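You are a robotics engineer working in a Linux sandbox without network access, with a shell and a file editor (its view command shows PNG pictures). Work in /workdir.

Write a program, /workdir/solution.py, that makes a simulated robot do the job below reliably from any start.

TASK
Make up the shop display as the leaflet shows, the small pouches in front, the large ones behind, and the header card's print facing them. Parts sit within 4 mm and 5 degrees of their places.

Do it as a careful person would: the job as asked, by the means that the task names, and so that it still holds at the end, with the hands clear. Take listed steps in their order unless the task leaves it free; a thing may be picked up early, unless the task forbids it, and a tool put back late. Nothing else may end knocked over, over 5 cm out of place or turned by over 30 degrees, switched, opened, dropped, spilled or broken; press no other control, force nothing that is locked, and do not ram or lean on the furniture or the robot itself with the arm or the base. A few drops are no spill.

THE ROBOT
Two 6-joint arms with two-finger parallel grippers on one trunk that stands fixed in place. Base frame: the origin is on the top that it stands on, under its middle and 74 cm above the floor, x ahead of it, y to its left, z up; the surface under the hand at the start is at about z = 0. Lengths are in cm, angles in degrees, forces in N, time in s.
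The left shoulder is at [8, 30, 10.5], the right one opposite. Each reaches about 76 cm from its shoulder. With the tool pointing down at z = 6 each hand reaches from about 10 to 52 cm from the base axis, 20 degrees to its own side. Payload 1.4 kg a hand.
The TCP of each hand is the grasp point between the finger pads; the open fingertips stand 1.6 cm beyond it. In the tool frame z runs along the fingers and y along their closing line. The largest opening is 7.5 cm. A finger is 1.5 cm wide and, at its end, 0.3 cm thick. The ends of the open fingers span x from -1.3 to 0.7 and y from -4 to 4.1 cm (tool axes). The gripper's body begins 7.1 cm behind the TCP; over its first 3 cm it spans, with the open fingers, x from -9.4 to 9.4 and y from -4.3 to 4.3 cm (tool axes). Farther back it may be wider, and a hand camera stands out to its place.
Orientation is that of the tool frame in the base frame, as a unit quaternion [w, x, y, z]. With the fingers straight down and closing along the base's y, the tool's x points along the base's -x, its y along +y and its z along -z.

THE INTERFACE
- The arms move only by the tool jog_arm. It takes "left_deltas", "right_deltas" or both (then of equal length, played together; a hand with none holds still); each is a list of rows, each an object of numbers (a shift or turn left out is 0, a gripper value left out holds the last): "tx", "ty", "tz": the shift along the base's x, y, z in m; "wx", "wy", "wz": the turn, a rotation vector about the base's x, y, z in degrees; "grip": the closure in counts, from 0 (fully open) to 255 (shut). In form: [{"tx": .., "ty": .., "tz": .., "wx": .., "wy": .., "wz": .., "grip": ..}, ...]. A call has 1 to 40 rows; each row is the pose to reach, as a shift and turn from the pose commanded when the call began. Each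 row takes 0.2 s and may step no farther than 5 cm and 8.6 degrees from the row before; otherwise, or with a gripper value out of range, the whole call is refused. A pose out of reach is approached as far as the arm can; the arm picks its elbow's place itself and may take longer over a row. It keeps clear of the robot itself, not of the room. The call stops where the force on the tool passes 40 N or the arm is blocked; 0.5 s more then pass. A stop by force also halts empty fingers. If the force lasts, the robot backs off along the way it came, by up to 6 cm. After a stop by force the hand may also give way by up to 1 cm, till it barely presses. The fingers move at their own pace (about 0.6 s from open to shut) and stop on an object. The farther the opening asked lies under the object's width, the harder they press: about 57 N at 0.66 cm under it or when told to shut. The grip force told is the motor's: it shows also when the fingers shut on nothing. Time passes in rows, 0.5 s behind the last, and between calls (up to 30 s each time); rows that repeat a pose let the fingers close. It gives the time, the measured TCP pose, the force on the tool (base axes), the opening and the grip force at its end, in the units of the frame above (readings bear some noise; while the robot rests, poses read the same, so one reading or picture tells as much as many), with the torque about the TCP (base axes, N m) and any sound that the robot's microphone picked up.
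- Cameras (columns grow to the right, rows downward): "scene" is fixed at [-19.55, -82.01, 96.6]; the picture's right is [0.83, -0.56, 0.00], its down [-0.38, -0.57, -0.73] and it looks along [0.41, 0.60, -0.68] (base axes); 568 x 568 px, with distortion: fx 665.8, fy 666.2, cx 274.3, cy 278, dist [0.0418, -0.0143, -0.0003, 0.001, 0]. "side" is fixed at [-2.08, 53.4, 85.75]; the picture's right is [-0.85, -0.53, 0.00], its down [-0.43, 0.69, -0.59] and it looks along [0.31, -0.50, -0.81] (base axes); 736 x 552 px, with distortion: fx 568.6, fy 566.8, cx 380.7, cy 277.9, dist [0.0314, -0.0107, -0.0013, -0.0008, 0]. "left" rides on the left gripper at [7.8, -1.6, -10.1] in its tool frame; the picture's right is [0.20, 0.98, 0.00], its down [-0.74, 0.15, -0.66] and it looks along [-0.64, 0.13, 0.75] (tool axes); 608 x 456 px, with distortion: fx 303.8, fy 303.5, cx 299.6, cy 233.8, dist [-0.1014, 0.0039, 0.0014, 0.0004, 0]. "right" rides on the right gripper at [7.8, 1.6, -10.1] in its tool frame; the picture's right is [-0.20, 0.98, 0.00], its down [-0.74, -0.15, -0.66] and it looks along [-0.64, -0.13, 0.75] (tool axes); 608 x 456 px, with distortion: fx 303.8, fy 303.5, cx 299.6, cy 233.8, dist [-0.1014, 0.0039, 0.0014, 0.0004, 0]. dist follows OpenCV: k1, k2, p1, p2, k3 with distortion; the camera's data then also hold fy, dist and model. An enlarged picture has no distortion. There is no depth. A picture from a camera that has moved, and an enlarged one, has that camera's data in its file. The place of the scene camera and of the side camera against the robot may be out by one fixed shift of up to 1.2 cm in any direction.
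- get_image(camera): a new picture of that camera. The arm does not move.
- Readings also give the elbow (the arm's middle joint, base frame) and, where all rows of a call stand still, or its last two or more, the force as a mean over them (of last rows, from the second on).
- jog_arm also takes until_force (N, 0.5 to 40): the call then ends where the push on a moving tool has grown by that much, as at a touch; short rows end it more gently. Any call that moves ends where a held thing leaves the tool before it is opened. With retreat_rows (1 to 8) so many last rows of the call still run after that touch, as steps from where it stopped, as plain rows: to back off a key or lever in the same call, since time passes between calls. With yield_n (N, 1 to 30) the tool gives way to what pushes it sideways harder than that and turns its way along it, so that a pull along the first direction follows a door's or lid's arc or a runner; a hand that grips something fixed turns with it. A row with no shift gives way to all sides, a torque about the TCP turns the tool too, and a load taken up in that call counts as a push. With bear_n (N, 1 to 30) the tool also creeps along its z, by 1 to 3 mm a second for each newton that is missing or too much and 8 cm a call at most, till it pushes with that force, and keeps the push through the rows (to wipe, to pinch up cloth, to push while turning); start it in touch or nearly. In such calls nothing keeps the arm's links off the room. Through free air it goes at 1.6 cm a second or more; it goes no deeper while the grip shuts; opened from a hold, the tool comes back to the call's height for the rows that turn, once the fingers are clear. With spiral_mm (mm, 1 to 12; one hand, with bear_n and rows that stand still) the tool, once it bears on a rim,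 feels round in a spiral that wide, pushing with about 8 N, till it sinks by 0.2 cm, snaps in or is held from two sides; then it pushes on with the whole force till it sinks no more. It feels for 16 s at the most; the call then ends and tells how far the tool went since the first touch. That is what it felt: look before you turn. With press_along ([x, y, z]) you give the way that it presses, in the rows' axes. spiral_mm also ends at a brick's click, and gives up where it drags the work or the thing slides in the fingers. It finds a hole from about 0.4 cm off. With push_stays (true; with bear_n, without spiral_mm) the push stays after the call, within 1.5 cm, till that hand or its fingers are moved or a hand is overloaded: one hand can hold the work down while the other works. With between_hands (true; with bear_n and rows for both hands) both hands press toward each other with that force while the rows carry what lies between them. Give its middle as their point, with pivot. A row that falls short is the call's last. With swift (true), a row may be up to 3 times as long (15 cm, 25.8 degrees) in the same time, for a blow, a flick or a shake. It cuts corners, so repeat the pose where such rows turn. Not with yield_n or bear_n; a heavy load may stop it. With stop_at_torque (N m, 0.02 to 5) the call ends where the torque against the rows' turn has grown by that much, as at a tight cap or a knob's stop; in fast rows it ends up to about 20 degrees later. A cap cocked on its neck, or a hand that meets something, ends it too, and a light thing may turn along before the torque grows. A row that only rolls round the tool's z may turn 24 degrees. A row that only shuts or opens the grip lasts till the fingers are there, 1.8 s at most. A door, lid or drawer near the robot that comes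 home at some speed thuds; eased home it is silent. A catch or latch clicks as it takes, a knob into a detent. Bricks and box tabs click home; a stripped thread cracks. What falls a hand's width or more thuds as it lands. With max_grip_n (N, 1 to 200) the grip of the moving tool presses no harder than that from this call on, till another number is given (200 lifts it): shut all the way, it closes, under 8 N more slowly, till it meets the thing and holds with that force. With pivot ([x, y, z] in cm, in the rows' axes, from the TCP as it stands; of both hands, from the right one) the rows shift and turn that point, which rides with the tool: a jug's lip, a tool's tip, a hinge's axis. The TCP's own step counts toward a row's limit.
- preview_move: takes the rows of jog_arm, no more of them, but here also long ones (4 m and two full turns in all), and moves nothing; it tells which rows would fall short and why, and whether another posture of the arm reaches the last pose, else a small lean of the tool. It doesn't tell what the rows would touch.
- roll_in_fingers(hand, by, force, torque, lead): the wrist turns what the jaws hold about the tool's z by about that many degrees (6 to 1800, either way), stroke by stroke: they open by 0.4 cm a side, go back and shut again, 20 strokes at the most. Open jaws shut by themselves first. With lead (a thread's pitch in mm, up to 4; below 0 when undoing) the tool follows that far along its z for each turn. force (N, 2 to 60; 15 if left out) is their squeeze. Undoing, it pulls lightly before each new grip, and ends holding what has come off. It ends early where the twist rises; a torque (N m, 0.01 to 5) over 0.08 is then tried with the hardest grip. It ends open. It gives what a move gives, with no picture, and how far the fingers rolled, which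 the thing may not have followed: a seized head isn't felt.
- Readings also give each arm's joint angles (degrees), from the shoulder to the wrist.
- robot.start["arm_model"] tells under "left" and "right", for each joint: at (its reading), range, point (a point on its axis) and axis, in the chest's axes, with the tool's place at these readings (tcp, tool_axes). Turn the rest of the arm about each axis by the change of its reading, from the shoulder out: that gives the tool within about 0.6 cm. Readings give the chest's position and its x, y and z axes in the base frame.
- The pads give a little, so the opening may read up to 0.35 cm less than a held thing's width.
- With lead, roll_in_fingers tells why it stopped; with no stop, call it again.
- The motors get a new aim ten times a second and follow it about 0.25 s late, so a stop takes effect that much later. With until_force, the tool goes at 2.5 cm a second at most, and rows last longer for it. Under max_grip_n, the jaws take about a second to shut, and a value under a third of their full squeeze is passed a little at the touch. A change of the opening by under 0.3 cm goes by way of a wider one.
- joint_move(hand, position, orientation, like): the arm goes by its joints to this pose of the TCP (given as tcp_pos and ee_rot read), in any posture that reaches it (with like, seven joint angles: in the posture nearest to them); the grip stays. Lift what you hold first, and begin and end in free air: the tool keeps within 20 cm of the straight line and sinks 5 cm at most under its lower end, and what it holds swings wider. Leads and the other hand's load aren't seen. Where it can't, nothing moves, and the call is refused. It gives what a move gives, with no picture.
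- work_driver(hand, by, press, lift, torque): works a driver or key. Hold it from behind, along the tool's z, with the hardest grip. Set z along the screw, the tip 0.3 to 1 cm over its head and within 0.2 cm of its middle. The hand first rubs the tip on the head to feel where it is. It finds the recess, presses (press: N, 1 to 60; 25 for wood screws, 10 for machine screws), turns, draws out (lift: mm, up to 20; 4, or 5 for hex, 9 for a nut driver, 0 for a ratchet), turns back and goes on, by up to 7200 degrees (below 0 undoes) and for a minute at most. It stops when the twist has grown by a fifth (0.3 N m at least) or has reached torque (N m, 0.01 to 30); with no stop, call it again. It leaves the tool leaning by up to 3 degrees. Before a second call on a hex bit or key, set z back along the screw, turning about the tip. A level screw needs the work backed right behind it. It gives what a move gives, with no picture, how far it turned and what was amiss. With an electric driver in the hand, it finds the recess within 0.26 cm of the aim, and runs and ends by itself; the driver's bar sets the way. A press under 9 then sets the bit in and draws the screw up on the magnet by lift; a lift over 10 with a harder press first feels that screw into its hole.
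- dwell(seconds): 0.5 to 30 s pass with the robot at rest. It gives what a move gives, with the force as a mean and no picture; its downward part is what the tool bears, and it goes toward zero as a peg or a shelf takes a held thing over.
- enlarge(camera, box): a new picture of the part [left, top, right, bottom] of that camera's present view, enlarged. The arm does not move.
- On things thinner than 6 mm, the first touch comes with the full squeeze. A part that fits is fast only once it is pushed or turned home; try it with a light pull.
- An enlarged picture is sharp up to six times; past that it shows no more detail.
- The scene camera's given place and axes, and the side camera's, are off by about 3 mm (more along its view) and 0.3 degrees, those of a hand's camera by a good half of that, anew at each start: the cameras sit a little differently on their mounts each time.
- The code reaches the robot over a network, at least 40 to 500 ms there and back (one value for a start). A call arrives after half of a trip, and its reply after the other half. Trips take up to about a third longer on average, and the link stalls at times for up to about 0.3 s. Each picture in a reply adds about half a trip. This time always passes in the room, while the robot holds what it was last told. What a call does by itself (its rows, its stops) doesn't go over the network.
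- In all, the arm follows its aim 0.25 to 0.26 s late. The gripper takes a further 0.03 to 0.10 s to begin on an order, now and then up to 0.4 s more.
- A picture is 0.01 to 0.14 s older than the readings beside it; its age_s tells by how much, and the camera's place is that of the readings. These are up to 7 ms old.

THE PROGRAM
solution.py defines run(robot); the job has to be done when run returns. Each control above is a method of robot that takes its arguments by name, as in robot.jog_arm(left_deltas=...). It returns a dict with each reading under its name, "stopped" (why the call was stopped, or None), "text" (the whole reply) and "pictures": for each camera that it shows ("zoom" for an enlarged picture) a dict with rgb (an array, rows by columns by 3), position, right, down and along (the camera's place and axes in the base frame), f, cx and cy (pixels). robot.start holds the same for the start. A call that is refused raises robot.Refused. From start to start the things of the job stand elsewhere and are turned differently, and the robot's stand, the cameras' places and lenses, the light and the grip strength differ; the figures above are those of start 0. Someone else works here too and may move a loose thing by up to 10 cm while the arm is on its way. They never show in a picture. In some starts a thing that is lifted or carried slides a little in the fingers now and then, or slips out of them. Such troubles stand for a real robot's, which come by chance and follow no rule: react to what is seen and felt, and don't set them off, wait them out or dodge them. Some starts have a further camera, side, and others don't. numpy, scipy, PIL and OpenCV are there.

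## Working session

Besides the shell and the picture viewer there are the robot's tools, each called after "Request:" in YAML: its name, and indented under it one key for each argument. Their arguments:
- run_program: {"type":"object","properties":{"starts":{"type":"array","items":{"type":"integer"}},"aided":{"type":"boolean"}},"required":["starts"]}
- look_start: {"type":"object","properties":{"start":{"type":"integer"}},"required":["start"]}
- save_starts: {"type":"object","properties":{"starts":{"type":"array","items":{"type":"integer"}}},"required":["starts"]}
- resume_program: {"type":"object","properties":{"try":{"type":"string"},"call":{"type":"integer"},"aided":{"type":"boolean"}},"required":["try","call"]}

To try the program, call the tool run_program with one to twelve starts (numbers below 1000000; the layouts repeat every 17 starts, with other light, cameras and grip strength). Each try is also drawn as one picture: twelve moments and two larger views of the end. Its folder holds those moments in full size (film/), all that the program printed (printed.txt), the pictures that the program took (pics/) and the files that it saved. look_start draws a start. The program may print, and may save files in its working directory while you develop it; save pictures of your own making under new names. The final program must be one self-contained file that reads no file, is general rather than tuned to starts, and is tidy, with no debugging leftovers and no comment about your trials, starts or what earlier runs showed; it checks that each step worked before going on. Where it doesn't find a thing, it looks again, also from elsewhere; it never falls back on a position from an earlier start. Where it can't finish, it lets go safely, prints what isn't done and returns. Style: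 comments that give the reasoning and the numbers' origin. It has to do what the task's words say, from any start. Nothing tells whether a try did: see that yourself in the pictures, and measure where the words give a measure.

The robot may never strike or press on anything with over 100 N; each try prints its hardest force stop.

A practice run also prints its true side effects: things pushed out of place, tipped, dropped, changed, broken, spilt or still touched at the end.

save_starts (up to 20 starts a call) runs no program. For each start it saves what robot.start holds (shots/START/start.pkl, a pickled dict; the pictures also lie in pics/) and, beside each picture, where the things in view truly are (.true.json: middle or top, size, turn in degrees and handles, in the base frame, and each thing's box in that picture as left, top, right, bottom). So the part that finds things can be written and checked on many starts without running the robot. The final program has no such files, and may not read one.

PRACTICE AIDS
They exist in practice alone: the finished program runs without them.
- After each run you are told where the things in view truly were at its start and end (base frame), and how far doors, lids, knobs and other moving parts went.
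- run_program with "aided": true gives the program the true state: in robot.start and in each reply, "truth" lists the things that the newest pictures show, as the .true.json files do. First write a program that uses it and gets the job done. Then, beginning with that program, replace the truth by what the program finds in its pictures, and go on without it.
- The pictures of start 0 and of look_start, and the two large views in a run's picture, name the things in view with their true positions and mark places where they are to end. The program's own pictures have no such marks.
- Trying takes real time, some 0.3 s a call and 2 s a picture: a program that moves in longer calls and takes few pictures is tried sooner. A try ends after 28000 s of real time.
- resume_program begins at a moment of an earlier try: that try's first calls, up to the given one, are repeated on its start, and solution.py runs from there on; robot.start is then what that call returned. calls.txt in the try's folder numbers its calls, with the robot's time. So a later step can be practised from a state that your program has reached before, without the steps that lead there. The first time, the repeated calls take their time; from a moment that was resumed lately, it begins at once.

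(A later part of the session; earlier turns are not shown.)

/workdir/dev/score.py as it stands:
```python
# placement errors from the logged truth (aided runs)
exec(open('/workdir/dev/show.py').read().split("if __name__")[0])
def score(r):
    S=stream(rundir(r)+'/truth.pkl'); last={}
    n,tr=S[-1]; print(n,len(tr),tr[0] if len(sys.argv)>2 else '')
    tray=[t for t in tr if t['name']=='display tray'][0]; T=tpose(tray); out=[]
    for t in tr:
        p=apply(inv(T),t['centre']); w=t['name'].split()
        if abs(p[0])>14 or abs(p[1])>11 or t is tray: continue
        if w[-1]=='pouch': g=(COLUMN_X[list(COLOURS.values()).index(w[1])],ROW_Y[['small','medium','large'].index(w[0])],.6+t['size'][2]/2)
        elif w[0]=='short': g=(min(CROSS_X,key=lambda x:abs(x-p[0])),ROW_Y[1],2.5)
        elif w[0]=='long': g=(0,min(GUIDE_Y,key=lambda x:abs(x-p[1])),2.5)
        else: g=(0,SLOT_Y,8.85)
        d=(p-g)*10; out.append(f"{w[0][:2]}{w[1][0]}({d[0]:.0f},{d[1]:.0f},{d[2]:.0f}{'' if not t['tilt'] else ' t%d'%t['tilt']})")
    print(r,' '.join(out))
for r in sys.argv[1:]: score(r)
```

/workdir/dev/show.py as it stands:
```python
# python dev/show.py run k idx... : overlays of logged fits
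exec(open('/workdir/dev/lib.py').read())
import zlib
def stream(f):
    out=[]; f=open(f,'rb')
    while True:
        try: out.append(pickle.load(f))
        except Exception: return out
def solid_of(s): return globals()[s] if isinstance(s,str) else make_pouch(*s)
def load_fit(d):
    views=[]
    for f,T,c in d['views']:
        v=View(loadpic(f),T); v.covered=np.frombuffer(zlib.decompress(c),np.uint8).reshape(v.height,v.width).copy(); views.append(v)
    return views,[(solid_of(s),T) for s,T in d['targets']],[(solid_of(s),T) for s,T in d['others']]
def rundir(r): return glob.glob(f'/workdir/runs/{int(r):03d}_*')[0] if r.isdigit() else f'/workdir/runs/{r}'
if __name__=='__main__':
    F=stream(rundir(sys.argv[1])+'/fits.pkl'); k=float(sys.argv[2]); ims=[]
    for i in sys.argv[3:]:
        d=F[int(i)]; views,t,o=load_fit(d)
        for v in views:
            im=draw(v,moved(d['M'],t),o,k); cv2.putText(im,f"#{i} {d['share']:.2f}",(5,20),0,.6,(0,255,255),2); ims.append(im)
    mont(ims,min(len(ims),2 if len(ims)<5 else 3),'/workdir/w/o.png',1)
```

Request:
run_program:
  starts: [100,101,102,103,104,105,106,107,108,109,110,111]
  aided: true

```text
start 100: the program ran to its end; ended at 1250 s after 780 calls; force stops 0; side effects: none; picture: runs/020_start100/film.png
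truly, at the start (base frame, cm): display tray middle [33.2, 22.5, 2.2], turned -85.0 degrees; short divider middle [20.4, 48.8, 2.7], turned -71.0 degrees; short divider middle [23.8, 50.0, 2.7], turned -71.0 degrees; short divider middle [27.2, 51.2, 2.7], turned -71.0 degrees; long divider middle [30.6, 52.4, 2.7], turned -71.0 degrees; long divider middle [34.0, 53.6, 2.7], turned -71.0 degrees; header card middle [37.8, 54.9, 9.1], turned -71.0 degrees; small blue pouch middle [13.5, -13.8, 3.6], turned -40.0 degrees; small orange pouch middle [31.2, -4.8, 3.6], turned -85.0 degrees; small red pouch middle [17.2, 3.9, 3.6], turned -96.0 degrees; small green pouch middle [22.0, -6.4, 3.6], turned -100.0 degrees; medium blue pouch middle [31.2, -18.0, 4.5], turned -80.0 degrees; medium orange pouch middle [32.0, 2.1, 4.5], turned -77.0 degrees; medium red pouch middle [39.1, -15.6, 4.5], turned -94.0 degrees; medium green pouch middle [38.3, 2.7, 4.5], turned -90.0 degrees; large blue pouch middle [39.0, -5.9, 5.4], turned -83.0 degrees
truly, at the end (base frame, cm): display tray middle [33.2, 22.5, 2.2], turned -85.0 degrees; short divider middle [32.3, 28.9, 2.5], turned -175.0 degrees; short divider middle [32.8, 22.4, 2.5], turned -175.0 degrees; short divider middle [33.3, 16.0, 2.5], turned -175.0 degrees; long divider middle [29.6, 22.2, 2.5], turned 95.0 degrees; long divider middle [36.0, 22.7, 2.5], turned 95.0 degrees; header card middle [42.8, 23.4, 8.9], turned -85.0 degrees; small blue pouch middle [25.9, 31.4, 4.2], turned 114.0 degrees; small orange pouch middle [26.4, 25.0, 4.2], turned 25.0 degrees; small red pouch middle [26.8, 18.7, 4.2], turned -151.0 degrees; small green pouch middle [27.4, 12.2, 4.2], turned 114.0 degrees; medium blue pouch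 middle [32.2, 31.9, 5.1], turned -76.0 degrees; medium orange pouch middle [32.7, 25.6, 5.1], turned -132.0 degrees; medium red pouch middle [33.0, 19.2, 5.1], turned -29.0 degrees; medium green pouch middle [33.7, 12.9, 5.1], turned 81.0 degrees; large blue pouch middle [38.2, 32.7, 6.0], turned -33.0 degrees
The display is made up.
calls 780 pics 223 t=1248 real=2333

start 101: the program ran to its end; ended at 2181 s after 1012 calls; force stops 0; side effects: none; picture: runs/020_start101/film.png
truly, at the start (base frame, cm): display tray middle [31.8, 12.4, 2.2], turned -166.0 degrees; short divider middle [27.3, 44.0, 2.7], turned -83.0 degrees; short divider middle [30.9, 44.4, 2.7], turned -83.0 degrees; short divider middle [34.4, 44.8, 2.7], turned -83.0 degrees; long divider middle [38.0, 45.2, 2.7], turned -83.0 degrees; long divider middle [41.6, 45.6, 2.7], turned -83.0 degrees; header card middle [45.5, 46.0, 9.1], turned -83.0 degrees; small blue pouch middle [17.0, -22.6, 3.6], turned -104.0 degrees; small orange pouch middle [33.1, -13.5, 3.6], turned -90.0 degrees; small red pouch middle [22.6, -6.9, 3.6], turned -133.0 degrees; small green pouch middle [12.4, -10.0, 3.6], turned -56.0 degrees; medium blue pouch middle [31.9, -26.7, 4.5], turned 148.0 degrees; medium orange pouch middle [32.3, -7.1, 4.5], turned -79.0 degrees; medium red pouch middle [48.9, -23.6, 4.5], turned -75.0 degrees; medium green pouch middle [41.3, -6.6, 4.5], turned -89.0 degrees; large blue pouch middle [39.3, -16.4, 5.4], turned -90.0 degrees
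truly, at the end (base frame, cm): display tray middle [31.8, 12.5, 2.2], turned -166.0 degrees; short divider middle [37.9, 14.4, 2.5], turned 103.0 degrees; short divider middle [31.7, 12.9, 2.5], turned 103.0 degrees; short divider middle [25.5, 11.4, 2.5], turned 103.0 degrees; long divider middle [31.0, 16.0, 2.5], turned -166.0 degrees; long divider middle [32.5, 9.8, 2.5], turned -166.0 degrees; header card middle [44.2, 45.9, 9.0], turned -83.0 degrees; small blue pouch middle [39.6, 21.4, 4.2], turned -16.0 degrees; small orange pouch middle [33.3, 19.8, 4.2], turned -166.0 degrees; small red pouch middle [27.2, 18.3, 4.2], turned -119.0 degrees; small green pouch middle [20.9, 16.7, 4.2], turned -27.0 degrees; medium blue pouch middle [41.1, 15.1, 5.1], turned 10.0 degrees; medium orange pouch middle [34.9, 13.7, 5.1], turned 100.0 degrees; medium red pouch middle [28.7, 11.9, 5.1], turned -17.0 degrees; medium green pouch middle [22.5, 10.5, 5.1], turned -61.0 degrees; large blue pouch middle [42.3, 8.7, 6.0], turned -32.0 degrees
something has been moved; trying again
the long divider 2 doesn't go in; trying again
the short divider 1 doesn't go in; trying again
something has been moved; trying again
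the left arm fell short; trying again
the left arm fell short; trying again
the left arm fell short; trying again
the left arm fell short; trying again
the left arm fell short; trying again
the left arm fell short; trying again
the left arm fell short; trying again
the rack isn't where it was; trying again
the rack isn't where it was; trying again
the rack isn't where it was; trying again
the rack isn't where it was; trying again
the rack isn't where it was; trying again
the rack isn't where it was; trying again
the rack isn't where it was; trying again
the rack isn't where it was
Not done: header card
calls 1012 pics 298 t=2181 real=3682

start 102: the program ran to its end; ended at 1283 s after 771 calls; force stops 0; side effects: none; picture: runs/020_start102/film.png
truly, at the start (base frame, cm): display tray middle [33.4, 1.2, 2.2], turned -5.0 degrees; short divider middle [18.9, 31.1, 2.7], turned -90.0 degrees; short divider middle [22.5, 31.1, 2.7], turned -90.0 degrees; short divider middle [26.1, 31.1, 2.7], turned -90.0 degrees; long divider middle [29.7, 31.1, 2.7], turned -90.0 degrees; long divider middle [33.3, 31.2, 2.7], turned -90.0 degrees; header card middle [37.3, 31.2, 9.1], turned -90.0 degrees; small blue pouch middle [20.6, -36.2, 3.6], turned -84.0 degrees; small orange pouch middle [31.2, -25.9, 3.6], turned -100.0 degrees; small red pouch middle [14.1, -15.2, 3.6], turned -110.0 degrees; small green pouch middle [21.1, -17.5, 3.6], turned -93.0 degrees; medium blue pouch middle [31.4, -36.8, 4.5], turned -81.0 degrees; medium orange pouch middle [32.8, -18.9, 4.5], turned -77.0 degrees; medium red pouch middle [43.9, -36.1, 4.5], turned -74.0 degrees; medium green pouch middle [40.7, -18.0, 4.5], turned -87.0 degrees; large blue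 pouch middle [38.6, -25.5, 5.5], turned -89.0 degrees
truly, at the end (base frame, cm): display tray middle [33.3, 1.3, 2.2], turned -5.0 degrees; short divider middle [26.9, 1.5, 2.5], turned 85.0 degrees; short divider middle [33.3, 1.0, 2.5], turned 85.0 degrees; short divider middle [39.6, 0.4, 2.5], turned -95.0 degrees; long divider middle [33.0, -2.2, 2.5], turned -5.0 degrees; long divider middle [33.5, 4.1, 2.5], turned -5.0 degrees; header card middle [34.3, 10.9, 8.9], turned -5.0 degrees; small blue pouch middle [23.2, -4.6, 4.2], turned -88.0 degrees; small orange pouch middle [29.5, -5.2, 4.2], turned -44.0 degrees; small red pouch middle [36.0, -5.8, 4.2], turned -176.0 degrees; small green pouch middle [42.1, -6.1, 4.2], turned -143.0 degrees; medium blue pouch middle [23.8, 1.8, 5.1], turned -161.0 degrees; medium orange pouch middle [30.1, 1.2, 5.1], turned -37.0 degrees; medium red pouch middle [36.4, 0.7, 5.1], turned -19.0 degrees; medium green pouch middle [42.9, 0.2, 5.1], turned -78.0 degrees; large blue pouch middle [24.4, 8.0, 6.0], turned -20.0 degrees
the long divider 1 doesn't go in; trying again
The display is made up.
calls 771 pics 226 t=1280 real=2410

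start 103: the program ran to its end; ended at 1495 s after 920 calls; force stops 0; side effects: none; picture: runs/020_start103/film.png
truly, at the start (base frame, cm): display tray middle [30.4, 11.6, 2.2], turned 92.0 degrees; short divider middle [19.3, 39.7, 2.7], turned -88.0 degrees; short divider middle [22.9, 39.8, 2.7], turned -88.0 degrees; short divider middle [26.5, 40.0, 2.7], turned -88.0 degrees; long divider middle [30.1, 40.1, 2.7], turned -88.0 degrees; long divider middle [33.7, 40.2, 2.7], turned -88.0 degrees; header card middle [37.7, 40.3, 9.1], turned -88.0 degrees; small blue pouch middle [22.2, -24.4, 3.6], turned -96.0 degrees; small orange pouch middle [32.7, -16.4, 3.6], turned -79.0 degrees; small red pouch middle [21.3, -8.2, 3.6], turned -129.0 degrees; small green pouch middle [25.2, -16.8, 3.6], turned -53.0 degrees; medium blue pouch middle [32.0, -27.1, 4.5], turned -91.0 degrees; medium orange pouch middle [32.5, -7.1, 4.5], turned -61.0 degrees; medium red pouch middle [38.7, -23.6, 4.5], turned -69.0 degrees; medium green pouch middle [40.6, -6.6, 4.5], turned -69.0 degrees; large blue pouch middle [40.3, -15.6, 5.4], turned -84.0 degrees
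truly, at the end (base frame, cm): display tray middle [30.3, 11.6, 2.2], turned 92.0 degrees; short divider middle [30.8, 5.2, 2.5], turned -178.0 degrees; short divider middle [30.6, 11.5, 2.5], turned -178.0 degrees; short divider middle [30.3, 17.9, 2.5], turned -178.0 degrees; long divider middle [33.8, 11.7, 2.5], turned 92.0 degrees; long divider middle [27.4, 11.4, 2.5], turned 92.0 degrees; header card middle [20.5, 11.1, 8.9], turned 92.0 degrees; small blue pouch middle [37.3, 2.3, 4.2], turned -49.0 degrees; small orange pouch middle [37.0, 8.6, 4.2], turned -2.0 degrees; small red pouch middle [36.8, 15.0, 4.2], turned -112.0 degrees; small green pouch middle [36.6, 21.5, 4.2], turned -111.0 degrees; medium blue pouch middle [31.1, 2.1, 5.1], turned -44.0 degrees; medium orange pouch middle [30.7, 8.6, 5.1], turned -13.0 degrees; medium red pouch middle [30.5, 14.8, 5.1], turned -8.0 degrees; medium green pouch middle [30.4, 21.1, 5.1], turned -81.0 degrees; large blue pouch middle [24.8, 1.9, 6.0], turned -67.0 degrees
the short divider 1 doesn't go in; trying again
out of the left arm's reach; trying again
The display is made up.
calls 920 pics 251 t=1493 real=2689

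start 104: the program ran to its end; ended at 1733 s after 899 calls; force stops 0; side effects: none; picture: runs/020_start104/film.png
truly, at the start (base frame, cm): display tray middle [31.9, 12.6, 2.2], turned -96.0 degrees; short divider middle [27.2, 42.2, 2.7], turned -73.0 degrees; short divider middle [30.6, 43.2, 2.7], turned -73.0 degrees; short divider middle [34.1, 44.3, 2.7], turned -73.0 degrees; long divider middle [37.5, 45.4, 2.7], turned -73.0 degrees; long divider middle [40.9, 46.5, 2.7], turned -73.0 degrees; header card middle [44.7, 47.7, 9.1], turned -73.0 degrees; small blue pouch middle [13.3, -18.9, 3.6], turned -78.0 degrees; small orange pouch middle [31.8, -20.7, 3.6], turned -51.0 degrees; small red pouch middle [15.9, 0.8, 3.6], turned -103.0 degrees; small green pouch middle [24.5, -14.9, 3.6], turned -79.0 degrees; medium blue pouch middle [32.3, -28.7, 4.5], turned -91.0 degrees; medium orange pouch middle [31.8, -7.3, 4.5], turned -59.0 degrees; medium red pouch middle [39.5, -27.0, 4.5], turned -74.0 degrees; medium green pouch middle [39.1, -5.7, 4.5], turned -90.0 degrees; large blue pouch middle [41.0, -17.2, 5.4], turned -90.0 degrees
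truly, at the end (base frame, cm): display tray middle [31.9, 12.6, 2.2], turned -96.0 degrees; short divider middle [32.2, 19.0, 2.5], turned -6.0 degrees; short divider middle [31.5, 12.5, 2.5], turned -6.0 degrees; short divider middle [30.9, 6.2, 2.5], turned -6.0 degrees; long divider middle [28.4, 12.9, 2.5], turned -96.0 degrees; long divider middle [34.7, 12.2, 2.5], turned -96.0 degrees; header card middle [44.9, 47.7, 9.0], turned -73.0 degrees; small blue pouch middle [26.3, 22.9, 4.2], turned -24.0 degrees; small orange pouch middle [25.6, 16.3, 4.2], turned 123.0 degrees; small red pouch middle [25.1, 10.0, 4.2], turned -124.0 degrees; small green pouch middle [24.4, 3.6, 4.2], turned 80.0 degrees; medium blue pouch middle [32.7, 22.1, 5.1], turned 51.0 degrees; medium orange pouch middle [31.9, 15.8, 5.1], turned -35.0 degrees; medium red pouch middle [31.2, 9.5, 5.1], turned -20.0 degrees; medium green pouch middle [30.4, 3.1, 5.1], turned 69.0 degrees; large blue pouch middle [38.8, 21.6, 6.0], turned -21.0 degrees
out of the left arm's reach; trying again
out of the left arm's reach; trying again
no hand can bring the header card to its place; trying again
no hand can bring the header card to its place; trying again
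out of the left arm's reach; trying again
no hand can bring the header card to its place; trying again
no hand can bring the header card to its place; trying again
out of the left arm's reach; trying again
no hand can bring the header card to its place
Not done: header card
calls 899 pics 245 t=1732 real=3158

start 105: the program ran to its end; ended at 426 s after 261 calls; force stops 0; side effects: none; picture: runs/020_start105/film.png
truly, at the start (base frame, cm): display tray middle [31.7, 10.0, 2.2], turned -175.0 degrees; short divider middle [19.2, 43.5, 2.7], turned -93.0 degrees; short divider middle [22.8, 43.3, 2.7], turned -93.0 degrees; short divider middle [26.4, 43.1, 2.7], turned -93.0 degrees; long divider middle [30.0, 42.9, 2.7], turned -93.0 degrees; long divider middle [33.6, 42.7, 2.7], turned -93.0 degrees; header card middle [37.6, 42.5, 9.1], turned -93.0 degrees; small blue pouch middle [21.6, -24.3, 3.6], turned -80.0 degrees; small orange pouch middle [31.9, -15.0, 3.6], turned -95.0 degrees; small red pouch middle [15.6, -6.3, 3.6], turned -134.0 degrees; small green pouch middle [24.0, -8.0, 3.6], turned -100.0 degrees; medium blue pouch middle [31.9, -23.8, 4.5], turned -74.0 degrees; medium orange pouch middle [32.6, -6.6, 4.5], turned -68.0 degrees; medium red pouch middle [47.9, -28.0, 4.5], turned -29.0 degrees; medium green pouch middle [39.2, -8.3, 4.5], turned -88.0 degrees; large blue pouch middle [39.2, -15.5, 5.4], turned 128.0 degrees
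truly, at the end (base frame, cm): display tray middle [31.7, 10.0, 2.2], turned -175.0 degrees; short divider middle [19.2, 43.5, 2.7], turned -93.0 degrees; short divider middle [22.8, 43.3, 2.7], turned -93.0 degrees; short divider middle [26.4, 43.1, 2.7], turned -93.0 degrees; long divider middle [30.0, 42.9, 2.7], turned -93.0 degrees; long divider middle [33.6, 42.7, 2.7], turned -93.0 degrees; header card middle [37.6, 42.5, 9.1], turned -93.0 degrees; small blue pouch middle [21.6, -24.3, 3.6], turned -80.0 degrees; small orange pouch middle [31.9, -15.0, 3.6], turned -95.0 degrees; small red pouch middle [15.6, -6.3, 3.6], turned -134.0 degrees; small green pouch middle [24.0, -8.0, 3.6], turned -100.0 degrees; medium blue pouch middle [31.9, -23.8, 4.5], turned -74.0 degrees; medium orange pouch middle [32.6, -6.6, 4.5], turned -68.0 degrees; medium red pouch middle [47.9, -28.0, 4.5], turned -29.0 degrees; medium green pouch middle [39.2, -8.3, 4.5], turned -88.0 degrees; large blue pouch middle [39.2, -15.5, 5.4], turned 128.0 degrees
the left hand's camera doesn't find the tray; trying again
the left hand's camera doesn't find the tray; trying again
the left hand's camera doesn't find the tray; trying again
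the left hand's camera doesn't find the tray; trying again
the left hand's camera doesn't find the tray; trying again
the left hand's camera doesn't find the tray; trying again
the left hand's camera doesn't find the tray; trying again
the left hand's camera doesn't find the tray
Not done: long divider 1, long divider 2, short divider 1, short divider 2, short divider 3, small blue pouch, small orange pouch, small red pouch, small green pouch, medium blue pouch, medium orange pouch, medium red pouch, medium green pouch, large blue pouch, large orange pouch, large red pouch, large green pouch, header card
calls 261 pics 128 t=426 real=1138

start 106: the program ran to its end; ended at 1643 s after 798 calls; force stops 0; side effects: none; picture: runs/020_start106/film.png
truly, at the start (base frame, cm): display tray middle [28.6, 23.7, 2.2], turned 179.0 degrees; short divider middle [15.6, 58.4, 2.7], turned -115.0 degrees; short divider middle [18.8, 56.9, 2.7], turned -115.0 degrees; short divider middle [22.1, 55.4, 2.7], turned -115.0 degrees; long divider middle [25.4, 53.9, 2.7], turned -115.0 degrees; long divider middle [28.6, 52.4, 2.7], turned -115.0 degrees; header card middle [32.2, 50.8, 9.1], turned -115.0 degrees; small blue pouch middle [14.3, -14.0, 3.6], turned -56.0 degrees; small orange pouch middle [31.4, -7.7, 3.6], turned -80.0 degrees; small red pouch middle [16.4, 8.5, 3.6], turned -123.0 degrees; small green pouch middle [17.4, -3.6, 3.6], turned -106.0 degrees; medium blue pouch middle [31.4, -15.1, 4.5], turned -99.0 degrees; medium orange pouch middle [31.6, 0.9, 4.5], turned 81.0 degrees; medium red pouch middle [48.0, -15.1, 4.5], turned -62.0 degrees; medium green pouch middle [31.7, 7.6, 4.5], turned -85.0 degrees; large blue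 pouch middle [40.7, -6.1, 5.4], turned -85.0 degrees
truly, at the end (base frame, cm): display tray middle [28.6, 23.7, 2.2], turned 179.0 degrees; short divider middle [35.0, 23.9, 2.5], turned 89.0 degrees; short divider middle [28.6, 24.1, 2.5], turned 89.0 degrees; short divider middle [22.2, 24.1, 2.5], turned 89.0 degrees; long divider middle [28.7, 27.2, 2.5], turned 179.0 degrees; long divider middle [28.5, 20.8, 2.5], turned 179.0 degrees; header card middle [28.2, 14.1, 8.9], turned 179.0 degrees; small blue pouch middle [38.4, 30.2, 4.2], turned -27.0 degrees; small orange pouch middle [32.1, 30.4, 4.2], turned -66.0 degrees; small red pouch middle [25.6, 30.5, 4.2], turned 56.0 degrees; small green pouch middle [19.1, 30.7, 4.2], turned 73.0 degrees; medium blue pouch middle [38.2, 23.7, 5.1], turned -114.0 degrees; medium orange pouch middle [31.7, 23.9, 5.1], turned 80.0 degrees; medium red pouch middle [25.3, 24.1, 5.1], turned 177.0 degrees; medium green pouch middle [19.1, 24.1, 5.1], turned -55.0 degrees; large blue pouch middle [38.0, 17.6, 6.0], turned 63.0 degrees
something has been moved; trying again
the fingers missed the long divider 2; trying again
something has been moved; trying again
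The display is made up.
calls 798 pics 248 t=1640 real=2877

start 107: the program ran to its end; ended at 1758 s after 913 calls; force stops 0; side effects: none; picture: runs/020_start107/film.png
truly, at the start (base frame, cm): display tray middle [33.9, 7.4, 2.2], turned -87.0 degrees; short divider middle [18.0, 37.1, 2.7], turned -74.0 degrees; short divider middle [21.4, 38.1, 2.7], turned -74.0 degrees; short divider middle [24.9, 39.2, 2.7], turned -74.0 degrees; long divider middle [28.4, 40.2, 2.7], turned -74.0 degrees; long divider middle [31.8, 41.2, 2.7], turned -74.0 degrees; header card middle [35.6, 42.3, 9.0], turned -74.0 degrees; small blue pouch middle [24.4, -30.3, 3.6], turned -97.0 degrees; small orange pouch middle [32.1, -22.4, 3.6], turned -81.0 degrees; small red pouch middle [11.1, -3.0, 3.6], turned -140.0 degrees; small green pouch middle [23.7, -11.0, 3.6], turned -90.0 degrees; medium blue pouch middle [32.6, -31.9, 4.5], turned -72.0 degrees; medium orange pouch middle [31.7, -13.7, 4.5], turned -77.0 degrees; medium red pouch middle [43.6, -30.9, 4.5], turned -111.0 degrees; medium green pouch middle [41.2, -11.6, 4.5], turned -61.0 degrees; large blue pouch middle [38.7, -22.2, 5.4], turned -87.0 degrees
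truly, at the end (base frame, cm): display tray middle [33.9, 7.4, 2.2], turned -87.0 degrees; short divider middle [33.2, 13.7, 2.5], turned -177.0 degrees; short divider middle [33.5, 7.3, 2.5], turned -177.0 degrees; short divider middle [33.8, 1.0, 2.5], turned 3.0 degrees; long divider middle [30.3, 7.2, 2.5], turned 93.0 degrees; long divider middle [36.7, 7.5, 2.5], turned 93.0 degrees; header card middle [43.5, 7.7, 8.9], turned -87.0 degrees; small blue pouch middle [26.8, 16.5, 4.2], turned 11.0 degrees; small orange pouch middle [27.1, 10.2, 4.2], turned -123.0 degrees; small red pouch middle [27.5, 3.7, 4.2], turned -121.0 degrees; small green pouch middle [27.8, -2.5, 4.2], turned 108.0 degrees; medium blue pouch middle [32.9, 17.0, 5.1], turned -9.0 degrees; medium orange pouch middle [33.4, 10.7, 5.1], turned -14.0 degrees; medium red pouch middle [33.6, 4.2, 5.1], turned -48.0 degrees; medium green pouch middle [33.9, -2.2, 5.1], turned 3.0 degrees; large blue pouch middle [39.5, 17.2, 6.0], turned -26.0 degrees
something has been moved; trying again
something has been moved; trying again
the header card doesn't go home; trying again
The display is made up.
calls 913 pics 257 t=1754 real=2959

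start 108: the program ran to its end; ended at 1176 s after 710 calls; force stops 0; side effects: none; picture: runs/020_start108/film.png
truly, at the start (base frame, cm): display tray middle [30.3, 2.8, 2.2], turned -94.0 degrees; short divider middle [19.1, 29.7, 2.7], turned -81.0 degrees; short divider middle [22.6, 30.2, 2.7], turned -81.0 degrees; short divider middle [26.2, 30.8, 2.7], turned -81.0 degrees; long divider middle [29.7, 31.3, 2.7], turned -81.0 degrees; long divider middle [33.3, 31.8, 2.7], turned -81.0 degrees; header card middle [37.2, 32.4, 9.1], turned -81.0 degrees; small blue pouch middle [18.8, -36.1, 3.6], turned -69.0 degrees; small orange pouch middle [33.0, -27.6, 3.6], turned -70.0 degrees; small red pouch middle [14.1, -10.5, 3.6], turned -137.0 degrees; small green pouch middle [18.7, -29.1, 3.6], turned -89.0 degrees; medium blue pouch middle [32.0, -34.4, 4.5], turned -83.0 degrees; medium orange pouch middle [31.9, -18.9, 4.5], turned -74.0 degrees; medium red pouch middle [41.2, -32.1, 4.5], turned -86.0 degrees; medium green pouch middle [39.7, -16.2, 4.5], turned -32.0 degrees; large blue pouch middle [40.2, -24.8, 5.4], turned -84.0 degrees
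truly, at the end (base frame, cm): display tray middle [30.3, 2.8, 2.2], turned -94.0 degrees; short divider middle [30.4, 9.2, 2.5], turned -5.0 degrees; short divider middle [29.9, 2.9, 2.5], turned -5.0 degrees; short divider middle [29.4, -3.6, 2.5], turned -5.0 degrees; long divider middle [26.7, 3.1, 2.5], turned 86.0 degrees; long divider middle [33.1, 2.6, 2.5], turned 86.0 degrees; header card middle [39.9, 2.0, 8.9], turned -94.0 degrees; small blue pouch middle [24.3, 12.9, 4.2], turned -14.0 degrees; small orange pouch middle [23.9, 6.5, 4.2], turned -60.0 degrees; small red pouch middle [23.3, 0.1, 4.2], turned 143.0 degrees; small green pouch middle [23.0, -6.2, 4.2], turned -108.0 degrees; medium blue pouch middle [30.8, 12.5, 5.1], turned -27.0 degrees; medium orange pouch middle [30.1, 6.2, 5.1], turned -19.0 degrees; medium red pouch middle [29.7, -0.2, 5.1], turned -31.0 degrees; medium green pouch middle [29.3, -6.6, 5.1], turned -67.0 degrees; large blue pouch middle [37.0, 11.9, 6.0], turned -29.0 degrees
The display is made up.
calls 710 pics 218 t=1173 real=2269

start 109: the program ran to its end; ended at 1593 s after 844 calls; force stops 0; side effects: none; picture: runs/020_start109/film.png
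truly, at the start (base frame, cm): display tray middle [36.0, 20.6, 2.2], turned -47.0 degrees; short divider middle [55.2, 50.2, 2.7], turned -142.0 degrees; short divider middle [57.4, 47.4, 2.7], turned -142.0 degrees; short divider middle [59.6, 44.5, 2.7], turned -142.0 degrees; long divider middle [61.8, 41.7, 2.7], turned -142.0 degrees; long divider middle [64.0, 38.8, 2.7], turned -142.0 degrees; header card middle [66.4, 35.7, 9.1], turned -142.0 degrees; small blue pouch middle [3.9, 11.9, 3.6], turned -103.0 degrees; small orange pouch middle [17.9, 0.3, 3.6], turned -130.0 degrees; small red pouch middle [21.1, 13.2, 3.6], turned -148.0 degrees; small green pouch middle [13.7, 7.8, 3.6], turned -94.0 degrees; medium blue pouch middle [11.8, -5.8, 4.5], turned -103.0 degrees; medium orange pouch middle [26.4, 8.4, 4.5], turned -126.0 degrees; medium red pouch middle [15.3, -12.3, 4.5], turned -142.0 degrees; medium green pouch middle [30.2, 0.4, 4.5], turned -115.0 degrees; large blue pouch middle [24.0, -3.1, 5.4], turned -136.0 degrees
truly, at the end (base frame, cm): display tray middle [35.9, 20.6, 2.2], turned -47.0 degrees; short divider middle [31.4, 25.1, 2.5], turned -137.0 degrees; short divider middle [35.7, 20.4, 2.5], turned -137.0 degrees; short divider middle [40.1, 15.6, 2.5], turned -138.0 degrees; long divider middle [33.3, 18.2, 2.5], turned 133.0 degrees; long divider middle [38.1, 22.5, 2.5], turned 133.0 degrees; header card middle [43.1, 27.1, 8.9], turned -47.0 degrees; small blue pouch middle [24.5, 23.0, 4.2], turned -106.0 degrees; small orange pouch middle [28.7, 18.4, 4.2], turned 167.0 degrees; small red pouch middle [33.3, 13.6, 4.2], turned -180.0 degrees; small green pouch middle [37.5, 8.8, 4.2], turned -81.0 degrees; medium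 blue pouch middle [29.3, 27.3, 5.1], turned -46.0 degrees; medium orange pouch middle [33.6, 22.7, 5.1], turned -143.0 degrees; medium red pouch middle [37.9, 18.0, 5.1], turned -24.0 degrees; medium green pouch middle [42.3, 13.2, 5.1], turned -102.0 degrees; large blue pouch middle [33.8, 31.5, 6.0], turned -139.0 degrees
the fingers missed the short divider 1; trying again
the fingers missed the short divider 1; trying again
something has been moved; trying again
the hands can't pass on the header card; trying again
the hands can't pass on the header card; trying again
The display is made up.
calls 844 pics 246 t=1590 real=2980

start 110: the program ran to its end; ended at 1317 s after 804 calls; force stops 0; side effects: none; picture: runs/020_start110/film.png
truly, at the start (base frame, cm): display tray middle [32.5, 0.8, 2.2], turned -91.0 degrees; short divider middle [19.8, 29.6, 2.7], turned -73.0 degrees; short divider middle [23.3, 30.6, 2.7], turned -73.0 degrees; short divider middle [26.7, 31.7, 2.7], turned -73.0 degrees; long divider middle [30.1, 32.8, 2.7], turned -73.0 degrees; long divider middle [33.6, 33.8, 2.7], turned -73.0 degrees; header card middle [37.4, 35.0, 9.1], turned -73.0 degrees; small blue pouch middle [16.1, -23.7, 3.6], turned -95.0 degrees; small orange pouch middle [34.1, -29.4, 3.6], turned -54.0 degrees; small red pouch middle [23.6, -18.0, 3.6], turned -110.0 degrees; small green pouch middle [24.3, -28.6, 3.6], turned -33.0 degrees; medium blue pouch middle [31.1, -38.6, 4.5], turned -98.0 degrees; medium orange pouch middle [31.3, -18.3, 4.5], turned -88.0 degrees; medium red pouch middle [38.6, -37.8, 4.5], turned -69.0 degrees; medium green pouch middle [39.6, -17.0, 4.5], turned -80.0 degrees; large blue pouch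 middle [41.5, -25.7, 5.4], turned -71.0 degrees
truly, at the end (base frame, cm): display tray middle [32.5, 0.8, 2.2], turned -91.0 degrees; short divider middle [32.2, 7.2, 2.5], turned -2.0 degrees; short divider middle [32.1, 0.8, 2.5], turned -2.0 degrees; short divider middle [32.0, -5.6, 2.5], turned -2.0 degrees; long divider middle [28.9, 0.9, 2.5], turned -91.0 degrees; long divider middle [35.3, 0.7, 2.5], turned -91.0 degrees; header card middle [42.1, 0.5, 8.9], turned -91.0 degrees; small blue pouch middle [26.0, 10.5, 4.2], turned -126.0 degrees; small orange pouch middle [25.8, 4.2, 4.2], turned -130.0 degrees; small red pouch middle [25.6, -2.3, 4.2], turned -57.0 degrees; small green pouch middle [25.7, -8.7, 4.2], turned -80.0 degrees; medium blue pouch middle [32.4, 10.6, 5.1], turned -40.0 degrees; medium orange pouch middle [32.2, 4.1, 5.1], turned -30.0 degrees; medium red pouch middle [32.2, -2.2, 5.1], turned -10.0 degrees; medium green pouch middle [32.0, -8.8, 5.1], turned -66.0 degrees; large blue pouch middle [38.9, 10.3, 6.0], turned -43.0 degrees
something has been moved; trying again
the tray isn't where it was; trying again
The display is made up.
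calls 804 pics 244 t=1315 real=2564

start 111: the program ran to its end; ended at 1462 s after 819 calls; force stops 0; side effects: none; picture: runs/020_start111/film.png
truly, at the start (base frame, cm): display tray middle [30.8, 4.2, 2.2], turned -7.0 degrees; short divider middle [16.1, 30.7, 2.7], turned -88.0 degrees; short divider middle [19.7, 30.8, 2.7], turned -88.0 degrees; short divider middle [23.3, 31.0, 2.7], turned -88.0 degrees; long divider middle [26.9, 31.1, 2.7], turned -88.0 degrees; long divider middle [30.5, 31.3, 2.7], turned -88.0 degrees; header card middle [34.4, 31.4, 9.1], turned -88.0 degrees; small blue pouch middle [14.6, -24.7, 3.6], turned -75.0 degrees; small orange pouch middle [32.5, -20.8, 3.6], turned -92.0 degrees; small red pouch middle [22.9, -17.6, 3.6], turned -124.0 degrees; small green pouch middle [24.3, -26.9, 3.6], turned -96.0 degrees; medium blue pouch middle [31.5, -37.5, 4.5], turned -75.0 degrees; medium orange pouch middle [31.7, -12.5, 4.5], turned -69.0 degrees; medium red pouch middle [43.5, -34.0, 4.5], turned -93.0 degrees; medium green pouch middle [40.6, -18.1, 4.5], turned -68.0 degrees; large blue pouch middle [39.5, -25.3, 5.4], turned -88.0 degrees
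truly, at the end (base frame, cm): display tray middle [30.8, 4.2, 2.2], turned -7.0 degrees; short divider middle [24.4, 4.7, 2.5], turned 83.0 degrees; short divider middle [30.7, 3.9, 2.5], turned 83.0 degrees; short divider middle [37.0, 3.1, 2.5], turned -97.0 degrees; long divider middle [30.3, 0.7, 2.5], turned 173.0 degrees; long divider middle [31.1, 7.1, 2.5], turned -7.0 degrees; header card middle [32.0, 13.7, 8.9], turned -7.0 degrees; small blue pouch middle [20.5, -1.0, 4.2], turned 53.0 degrees; small orange pouch middle [26.7, -1.9, 4.2], turned 111.0 degrees; small red pouch middle [33.2, -2.8, 4.2], turned -116.0 degrees; small green pouch middle [39.6, -3.6, 4.2], turned -163.0 degrees; medium blue pouch middle [21.1, 5.1, 5.1], turned -37.0 degrees; medium orange pouch middle [27.6, 4.2, 5.1], turned -32.0 degrees; medium red pouch middle [33.9, 3.6, 5.1], turned -40.0 degrees; medium green pouch middle [40.2, 2.6, 5.1], turned -75.0 degrees; large blue pouch middle [22.0, 11.3, 6.0], turned -20.0 degrees
the rack isn't where it was; trying again
the rack isn't where it was; trying again
The display is made up.
calls 819 pics 251 t=1459 real=2748
```

```bash
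cd /workdir; cat w/dry2.txt; python dev/score.py $(ls runs | grep ^020) | grep -v '^[0-9]* 16 $'
```

```text
13 L8:1.4 L0:3.3 L0:3.0 L0:3.0 L0:3.0 L0:1.6 L0:1.7 L0:1.3 L0:1.4 L40:2.6 L8:0.1 L40:2.9 L8:0.1 L32:1.8 R48:5.9> L16:0.4 L32:1.7 L40:2.7 L10:20.2~(0,12) R90:0.0(11,12) calls 418 rows 2707 pics 222 150s []
14 L0:1.1 L0:3.3 L0:3.0 L0:3.0 L0:3.0 L0:1.4 L0:1.6 L0:1.4 L0:1.4 R32:1.7 L0:0.0 L40:2.9 L8:0.2 L24:1.6 R32:3.9> L8:0.1 L32:1.7 L40:2.6 L20:20.1~(0,12) R80:20.0~(-8,7) L20:0.1(5,14) calls 428 rows 2813 pics 223 494s []
1 L8:1.4 L0:3.3 L0:3.0 L0:3.0 L0:3.0 R16:2.7 R8:2.9> L0:1.3 L0:1.6 R0:3.2> L8:1.7 R10:0.2 L10:0.5 R32:1.9 L32:1.7 R8:0.2 R16:0.5 R24:1.6 R40:2.9 L30:0.6(-5,15) calls 428 rows 2883 pics 226 247s []
weak large green pouch 1.3178051710128784 [ 50.4 -10.9   0. ]
2 L8:1.4 L0:3.3 L0:3.0 L0:3.0 L0:3.0 L10:2.3 R0:2.9> L0:1.3 L0:1.3 R0:1.8 R0:1.6> L0:0.0 L10:0.4 R24:1.0 R16:0.4 R8:1.7> L8:0.1 R40:2.8 R32:2.1 R24:1.3 L0:2.9(0,12) calls 431 rows 2699 pics 231 295s []
3 L8:1.3 L0:3.3 L0:3.0 L0:3.0 L0:3.0 R8:2.9> L0:1.3 R8:2.9> L0:1.3 L0:1.3 L0:1.5 R40:2.6 L10:0.2 R24:1.0 R16:0.6 R32:1.7 R40:3.4 R16:0.8 R16:0.5 L30:0.4(2,14) calls 419 rows 2665 pics 226 282s []
4 L8:1.4 L0:3.3 L0:3.0 L0:3.0 L0:3.0 L8:1.6 L8:2.3 L8:1.7 L8:1.9 L32:1.8 L0:0.1 R10:1.8> L8:0.2 L8:0.4 L32:1.7 R40:2.9 R48:3.9 L32:1.8 L20:0.2(0,12) calls 402 rows 2539 pics 221 207s []
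5 L8:1.4 L0:3.3 L0:3.0 L0:3.0 L8:3.0 R0:2.9> L0:1.3 R16:2.9 R0:1.4 R0:1.5 R40:2.6 R24:1.4 R16:0.6 R8:0.4 R8:1.7> L8:0.1 R32:2.4 R24:1.5 R16:0.9 L20:2.1(0,12) calls 415 rows 2527 pics 226 168s []
6 L8:1.4 L0:3.3 L0:3.0 L0:3.0 L8:3.0 R10:2.3 R0:1.3 L0:1.3 R0:1.8 R24:1.4 R16:0.5 R10:0.2 R0:0.1 R32:2.0 R32:1.7 R24:1.1 R16:0.4 L20:1.6(0,12) calls 378 rows 2394 pics 216 166s []
8 L16:1.6 L0:3.4 L0:3.0 L8:3.0 L16:3.2 R10:2.4 R0:1.3 R0:1.5 R0:1.4 R24:1.2 R16:0.5 R8:0.2 R0:0.1 R32:2.0 R32:2.0 R24:0.9 R16:0.6 L30:1.9(-2,14) calls 370 rows 2216 pics 216 214s []
9 L16:1.6 L0:3.4 L16:3.6 L0:3.0 L8:3.0 R0:3.5 R0:1.3 R8:1.8 R8:2.0 R8:0.1 R16:0.4 R16:0.5 R24:1.0 R16:0.8 R24:1.5 R24:1.7 R32:2.3 L20:0.6(0,12) calls 376 rows 2307 pics 216 215s []
10 L16:1.5 L0:3.4 L0:3.0 L0:3.0 L0:3.0 L10:2.0 R8:3.0> L0:1.4 L0:1.4 L0:1.4 R32:1.7 L10:1.0 R16:0.5 R8:0.2 R24:1.2 R24:1.0 R8:0.3 R8:0.2 L20:2.0(0,12) calls 397 rows 2541 pics 221 273s []
11 L16:1.5 L0:3.3 L0:3.0 L0:3.0 L8:3.1 R10:2.0 R8:1.8 R0:1.4 R0:1.4 R24:1.0 R16:0.4 R8:0.2 R8:0.2 R32:1.8 R24:1.1 R16:0.7 R16:0.4 L20:1.4(0,12) calls 375 rows 2318 pics 216 181s []
12 L16:1.6 L0:3.4 L0:3.2 L0:3.0 L0:3.0 R24:3.8 R16:3.3 R16:2.8 R10:4.1> L0:1.4 R16:0.5 R16:0.5 R16:0.4 R10:0.3 R8:0.3 R32:1.8 R16:0.5 R32:2.5 L20:1.3(0,12) calls 389 rows 2332 pics 221 158s []
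15 L8:1.4 L0:3.3 L0:3.0 L0:3.0 L0:3.0 L0:1.5 L0:2.3 L0:1.3 L0:1.3 L40:2.6 L0:0.1 R40:2.9 L8:0.2 L24:1.4 L8:0.1 L48:3.7 R40:2.8 L0:2.4(0,12) calls 382 rows 2380 pics 216 156s []
16 L8:1.4 L0:3.3 L0:3.0 L0:3.0 L0:3.0 R8:3.0> L0:1.3 R0:3.0> L0:1.3 L0:1.3 L0:1.4 R40:3.1 L10:0.2 R24:1.2 R16:0.7 R40:2.6 R32:2.3 R24:1.3 R40:2.8 L30:1.5(0,15) calls 420 rows 2692 pics 226 143s []
780 16 {'name': 'display tray', 'centre': [33.2, 22.5, 2.2], 'size': [26.8, 20.9, 4.4], 'yaw': -85.0, 'tilt': 0, 'foot_top_z': [0.0, 4.4]}
020_start100 shd(-1,0,0 t1) shd(1,-1,0) shd(1,-1,0) lod(-0,-1,0) lod(0,-0,0) hec(-1,-0,1) smb(1,2,0) smo(1,1,0) smr(0,-0,0) smg(2,0,0) meb(1,2,0) meo(1,1,0) mer(1,-1,0) meg(0,0,0) lab(-1,-1,0)
1012 16 {'name': 'display tray', 'centre': [31.8, 12.5, 2.2], 'size': [26.8, 20.9, 4.4], 'yaw': -166.0, 'tilt': 0, 'foot_top_z': [0.0, 4.4]}
020_start101 shd(0,-0,0) shd(0,-1,0) shd(-0,-1,0) lod(-1,-1,0) lod(-0,-0,0) smb(-1,-0,0) smo(-0,-0,0) smr(-1,-0,0) smg(-0,-0,0) meb(-1,1,0) meo(-1,-1,0) mer(-0,2,0) meg(-1,0,0) lab(3,2,0)
771 16 {'name': 'display tray', 'centre': [33.3, 1.3, 2.2], 'size': [26.8, 20.9, 4.4], 'yaw': -5.0, 'tilt': 0, 'foot_top_z': [0.0, 4.4]}
020_start102 shd(0,-0,0) shd(0,1,0 t1) shd(-0,0,0) lod(0,0,0) lod(-0,-0,0) hec(2,0,1) smb(1,-1,0) smo(-0,-1,0) smr(1,-1,0) smg(-2,1,0) meb(1,0,0) meo(0,-0,0) mer(-1,0,0) meg(1,1,0) lab(1,-1,0)
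920 16 {'name': 'display tray', 'centre': [30.3, 11.6, 2.2], 'size': [26.8, 20.9, 4.4], 'yaw': 92.0, 'tilt': 0, 'foot_top_z': [0.0, 4.4]}
020_start103 shd(-0,1,0) shd(-1,1,0) shd(-1,1,0) lod(-0,0,0) lod(-1,1,0) hec(-2,2,1 t1) smb(1,0,0) smo(-0,1,0) smr(-0,1,0) smg(1,1,0) meb(1,-1,0) meo(2,1,0) mer(-0,0,0) meg(-1,-1,0) lab(1,-2,0)
899 16 {'name': 'display tray', 'centre': [31.9, 12.6, 2.2], 'size': [26.8, 20.9, 4.4], 'yaw': -96.0, 'tilt': 0, 'foot_top_z': [0.0, 4.4]}
020_start104 shd(0,-0,0) shd(1,-0,0) shd(1,0,0) lod(1,0,0) lod(1,0,0) smb(-1,1,0) smo(2,0,0) smr(1,2,0) smg(1,2,0) meb(1,2,0) meo(0,0,0) mer(-0,-0,0) meg(0,-1,0) lab(-1,-1,0)
261 16 {'name': 'display tray', 'centre': [31.7, 10.0, 2.2], 'size': [26.8, 20.9, 4.4], 'yaw': -175.0, 'tilt': 0, 'foot_top_z': [0.0, 4.4]}
020_start105 
798 16 {'name': 'display tray', 'centre': [28.6, 23.7, 2.2], 'size': [26.8, 20.9, 4.4], 'yaw': 179.0, 'tilt': 0, 'foot_top_z': [0.0, 4.4]}
020_start106 shd(0,0,0) shd(0,-0,0) shd(0,1,0) lod(-0,0,0) lod(0,1,0) hec(2,-0,1) smb(-1,0,0) smo(-2,-1,0) smr(-1,-0,0) smg(0,-1,0) meb(0,2,0) meo(1,1,0) mer(1,0,0) meg(-1,1,0) lab(1,-1,0)
913 16 {'name': 'display tray', 'centre': [33.9, 7.4, 2.2], 'size': [26.8, 20.9, 4.4], 'yaw': -87.0, 'tilt': 0, 'foot_top_z': [0.0, 4.4]}
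020_start107 shd(1,-0,0 t1) shd(1,-1,0 t1) shd(-0,-1,0) lod(0,-1,0) lod(0,-0,0) hec(2,-0,1) smb(1,1,0) smo(0,1,0) smr(2,1,0) smg(-0,1,0) meb(-0,-1,0) meo(-1,0,0) mer(-0,-1,0) meg(-0,-2,0) lab(1,1,0)
710 16 {'name': 'display tray', 'centre': [30.3, 2.8, 2.2], 'size': [26.8, 20.9, 4.4], 'yaw': -94.0, 'tilt': 0, 'foot_top_z': [0.0, 4.4]}
020_start108 shd(0,0,0 t1) shd(-1,-1,0) shd(0,-1,0) lod(-0,-1,0) lod(0,-0,0) hec(1,-0,1) smb(-1,0,0) smo(-0,1,0) smr(-0,-1,0) smg(-1,0,0) meb(-1,2,0) meo(-2,-1,0) mer(-2,-0,0) meg(-2,0,0) lab(1,0,0)
844 16 {'name': 'display tray', 'centre': [35.9, 20.6, 2.2], 'size': [26.8, 20.9, 4.4], 'yaw': -47.0, 'tilt': 0, 'foot_top_z': [0.0, 4.4]}
020_start109 shd(0,1,0) shd(0,1,0 t1) shd(1,0,0) lod(-0,-0,0) lod(1,1,0) hec(2,0,1) smb(1,-0,0) smo(-1,-1,0) smr(1,0,0) smg(1,-2,0) meb(2,1,0) meo(1,1,0) mer(1,0,0) meg(2,-0,0) lab(2,-1,0)
804 16 {'name': 'display tray', 'centre': [32.5, 0.8, 2.2], 'size': [26.8, 20.9, 4.4], 'yaw': -91.0, 'tilt': 0, 'foot_top_z': [0.0, 4.4]}
020_start110 shd(0,-1,0) shd(0,-0,0) shd(0,-0,0) lod(-0,-1,0) lod(1,-0,0) hec(1,-0,1) smb(0,0,0) smo(-1,-1,0) smr(0,-1,0) smg(0,1,0) meb(-2,1,0) meo(-1,-0,0) mer(-2,1,0) meg(0,0,0) lab(-0,2,0)
819 16 {'name': 'display tray', 'centre': [30.8, 4.2, 2.2], 'size': [26.8, 20.9, 4.4], 'yaw': -7.0, 'tilt': 0, 'foot_top_z': [0.0, 4.4]}
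020_start111 shd(-0,1,0) shd(-1,0,0) shd(-1,0,0) lod(-1,-0,0) lod(-1,1,0) hec(0,-1,1) smb(0,3,0) smo(-1,1,0) smr(0,0,0) smg(1,0,0) meb(-1,1,0) meo(0,-0,0) mer(-0,1,0) meg(-1,-1,0) lab(0,-0,0)
```

```bash
cd /workdir; for d in runs/020_*; do echo "== $d"; grep -E '\*\* TRUTH|STOPPED|REFUSED' $d/log.txt | cut -c1-150 | head -8; done
```

```text
== runs/020_start100
[723 t=1170 r=2130] ** TRUTH header card [38.0, 54.9, 9.0] -> [37.2, 54.6, 9.1] yaw -71.0 -71.0 tilt 5 2
== runs/020_start101
[384 t=718 r=1522] ** TRUTH header card [45.6, 46.1, 9.0] -> [44.2, 45.9, 9.0] yaw -83.0 -83.0 tilt 5 5
== runs/020_start102
[249 t=422 r=992] ** TRUTH header card [37.5, 31.2, 9.0] -> [36.7, 31.2, 9.1] yaw -90.0 -90.0 tilt 5 0
[571 t=917 r=1763] ** TRUTH medium green pouch [42.9, 0.1, 5.5] -> [42.9, 0.2, 5.1] yaw -78.0 -78.0 tilt 1 0
[713 t=1187 r=2192] ** TRUTH header card [36.7, 31.2, 9.1] -> [36.1, 31.2, 9.0] yaw -90.0 -90.0 tilt 0 5
== runs/020_start103
[863 t=1405 r=2500] ** TRUTH header card [37.9, 40.3, 9.0] -> [37.0, 40.2, 9.1] yaw -88.0 -88.0 tilt 5 2
== runs/020_start104
== runs/020_start105
== runs/020_start106
[115 t=281 r=685] ** TRUTH header card [32.3, 50.7, 9.1] -> [31.3, 51.2, 9.0] yaw -115.0 -115.0 tilt 3 5
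[116 t=286 r=688] ** TRUTH header card [31.3, 51.2, 9.0] -> [31.7, 51.0, 9.1] yaw -115.0 -115.0 tilt 5 2
[120 t=289 r=701] ** TRUTH header card [31.7, 51.0, 9.1] -> [32.2, 50.8, 9.0] yaw -115.0 -115.0 tilt 2 2
[123 t=296 r=706] ** TRUTH long divider [28.7, 52.4, 2.7] -> [28.5, 52.5, 2.7] yaw -115.0 -115.0 tilt 0 7
[123 t=296 r=706] ** TRUTH header card [32.4, 50.8, 9.0] -> [32.8, 50.7, 9.0] yaw -115.0 -115.0 tilt 3 7
[128 t=304 r=714] ** TRUTH short divider [15.6, 58.5, 2.7] -> [15.3, 58.9, 2.7] yaw -115.0 -116.0 tilt 0 0
[128 t=304 r=714] ** TRUTH short divider [18.8, 57.0, 2.7] -> [18.5, 57.3, 2.7] yaw -115.0 -116.0 tilt 0 0
[128 t=304 r=714] ** TRUTH short divider [22.1, 55.5, 2.7] -> [21.7, 55.7, 2.7] yaw -115.0 -116.0 tilt 0 0
== runs/020_start107
[485 t=965 r=1784] ** TRUTH small red pouch [27.5, 3.7, 4.6] -> [27.5, 3.7, 4.2] yaw -121.0 -121.0 tilt 0 0
[516 t=1025 r=1844] ** TRUTH small green pouch [27.8, -2.6, 4.6] -> [27.8, -2.5, 4.2] yaw 108.0 108.0 tilt 0 0
[637 t=1238 r=2144] ** TRUTH medium green pouch [33.6, 4.2, 5.1] -> [33.9, -2.2, 5.1] yaw -48.0 3.0 tilt 0 0
[637 t=1238 r=2144] ** TRUTH large blue pouch [33.9, -2.2, 5.1] -> [38.7, -22.2, 5.4] yaw 3.0 -89.0 tilt 0 0
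[637 t=1238 r=2144] ** TRUTH large orange pouch [38.7, -22.2, 5.4] -> [55.7, -21.1, 5.4] yaw -89.0 -83.0 tilt 0 0
[646 t=1259 r=2165] ** TRUTH medium red pouch [33.9, -2.2, 5.1] -> [33.6, 4.2, 5.1] yaw 3.0 -48.0 tilt 0 0
[646 t=1259 r=2165] ** TRUTH large blue pouch [55.7, -21.1, 5.4] -> [18.6, -1.3, 11.8] yaw -83.0 -74.0 tilt 0 0
[810 t=1589 r=2676] ** TRUTH header card [35.8, 42.4, 9.0] -> [34.9, 42.1, 9.0] yaw -74.0 -74.0 tilt 5 2
== runs/020_start108
[498 t=807 r=1599] ** TRUTH medium red pouch [29.6, -0.2, 5.5] -> [29.7, -0.2, 5.1] yaw -31.0 -31.0 tilt 1 0
[657 t=1094 r=2034] ** TRUTH header card [37.4, 32.5, 9.0] -> [36.5, 32.3, 9.1] yaw -81.0 -81.0 tilt 5 2
== runs/020_start109
[155 t=302 r=727] ** TRUTH header card [66.6, 35.4, 9.0] -> [65.9, 36.3, 9.1] yaw -142.0 -142.0 tilt 6 3
[447 t=820 r=1702] ** TRUTH small red pouch [33.3, 13.5, 4.6] -> [33.3, 13.6, 4.2] yaw -180.0 -180.0 tilt 1 0
[750 t=1361 r=2532] ** TRUTH header card [65.7, 36.5, 9.0] -> [65.9, 36.2, 9.1] yaw -142.0 -142.0 tilt 5 2
== runs/020_start110
[374 t=584 r=1305] ** TRUTH small red pouch [23.6, -18.0, 3.6] -> [18.4, -15.0, 3.6] yaw -110.0 -105.0 tilt 0 0
[376 t=588 r=1309] ** TRUTH small red pouch [18.2, -14.9, 3.6] -> [15.1, -13.1, 3.6] yaw -105.0 -100.0 tilt 0 0
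[748 t=1232 r=2375] ** TRUTH header card [37.5, 35.0, 9.0] -> [36.8, 34.8, 9.1] yaw -73.0 -73.0 tilt 4 1
== runs/020_start111
[100 t=210 r=576] ** TRUTH header card [34.5, 31.5, 9.0] -> [33.7, 31.5, 9.1] yaw -87.0 -87.0 tilt 4 2
[101 t=216 r=578] ** TRUTH header card [33.7, 31.5, 9.1] -> [34.6, 31.5, 9.0] yaw -87.0 -87.0 tilt 2 5
[163 t=304 r=768] ** TRUTH header card [34.6, 31.5, 9.0] -> [33.9, 31.5, 9.1] yaw -87.0 -87.0 tilt 5 0
[461 t=821 r=1644] ** TRUTH small green pouch [39.5, -3.6, 4.6] -> [39.6, -3.6, 4.2] yaw -163.0 -163.0 tilt 1 0
[714 t=1278 r=2328] ** TRUTH header card [33.8, 31.5, 9.1] -> [33.3, 31.5, 9.0] yaw -87.0 -87.0 tilt 0 4
```

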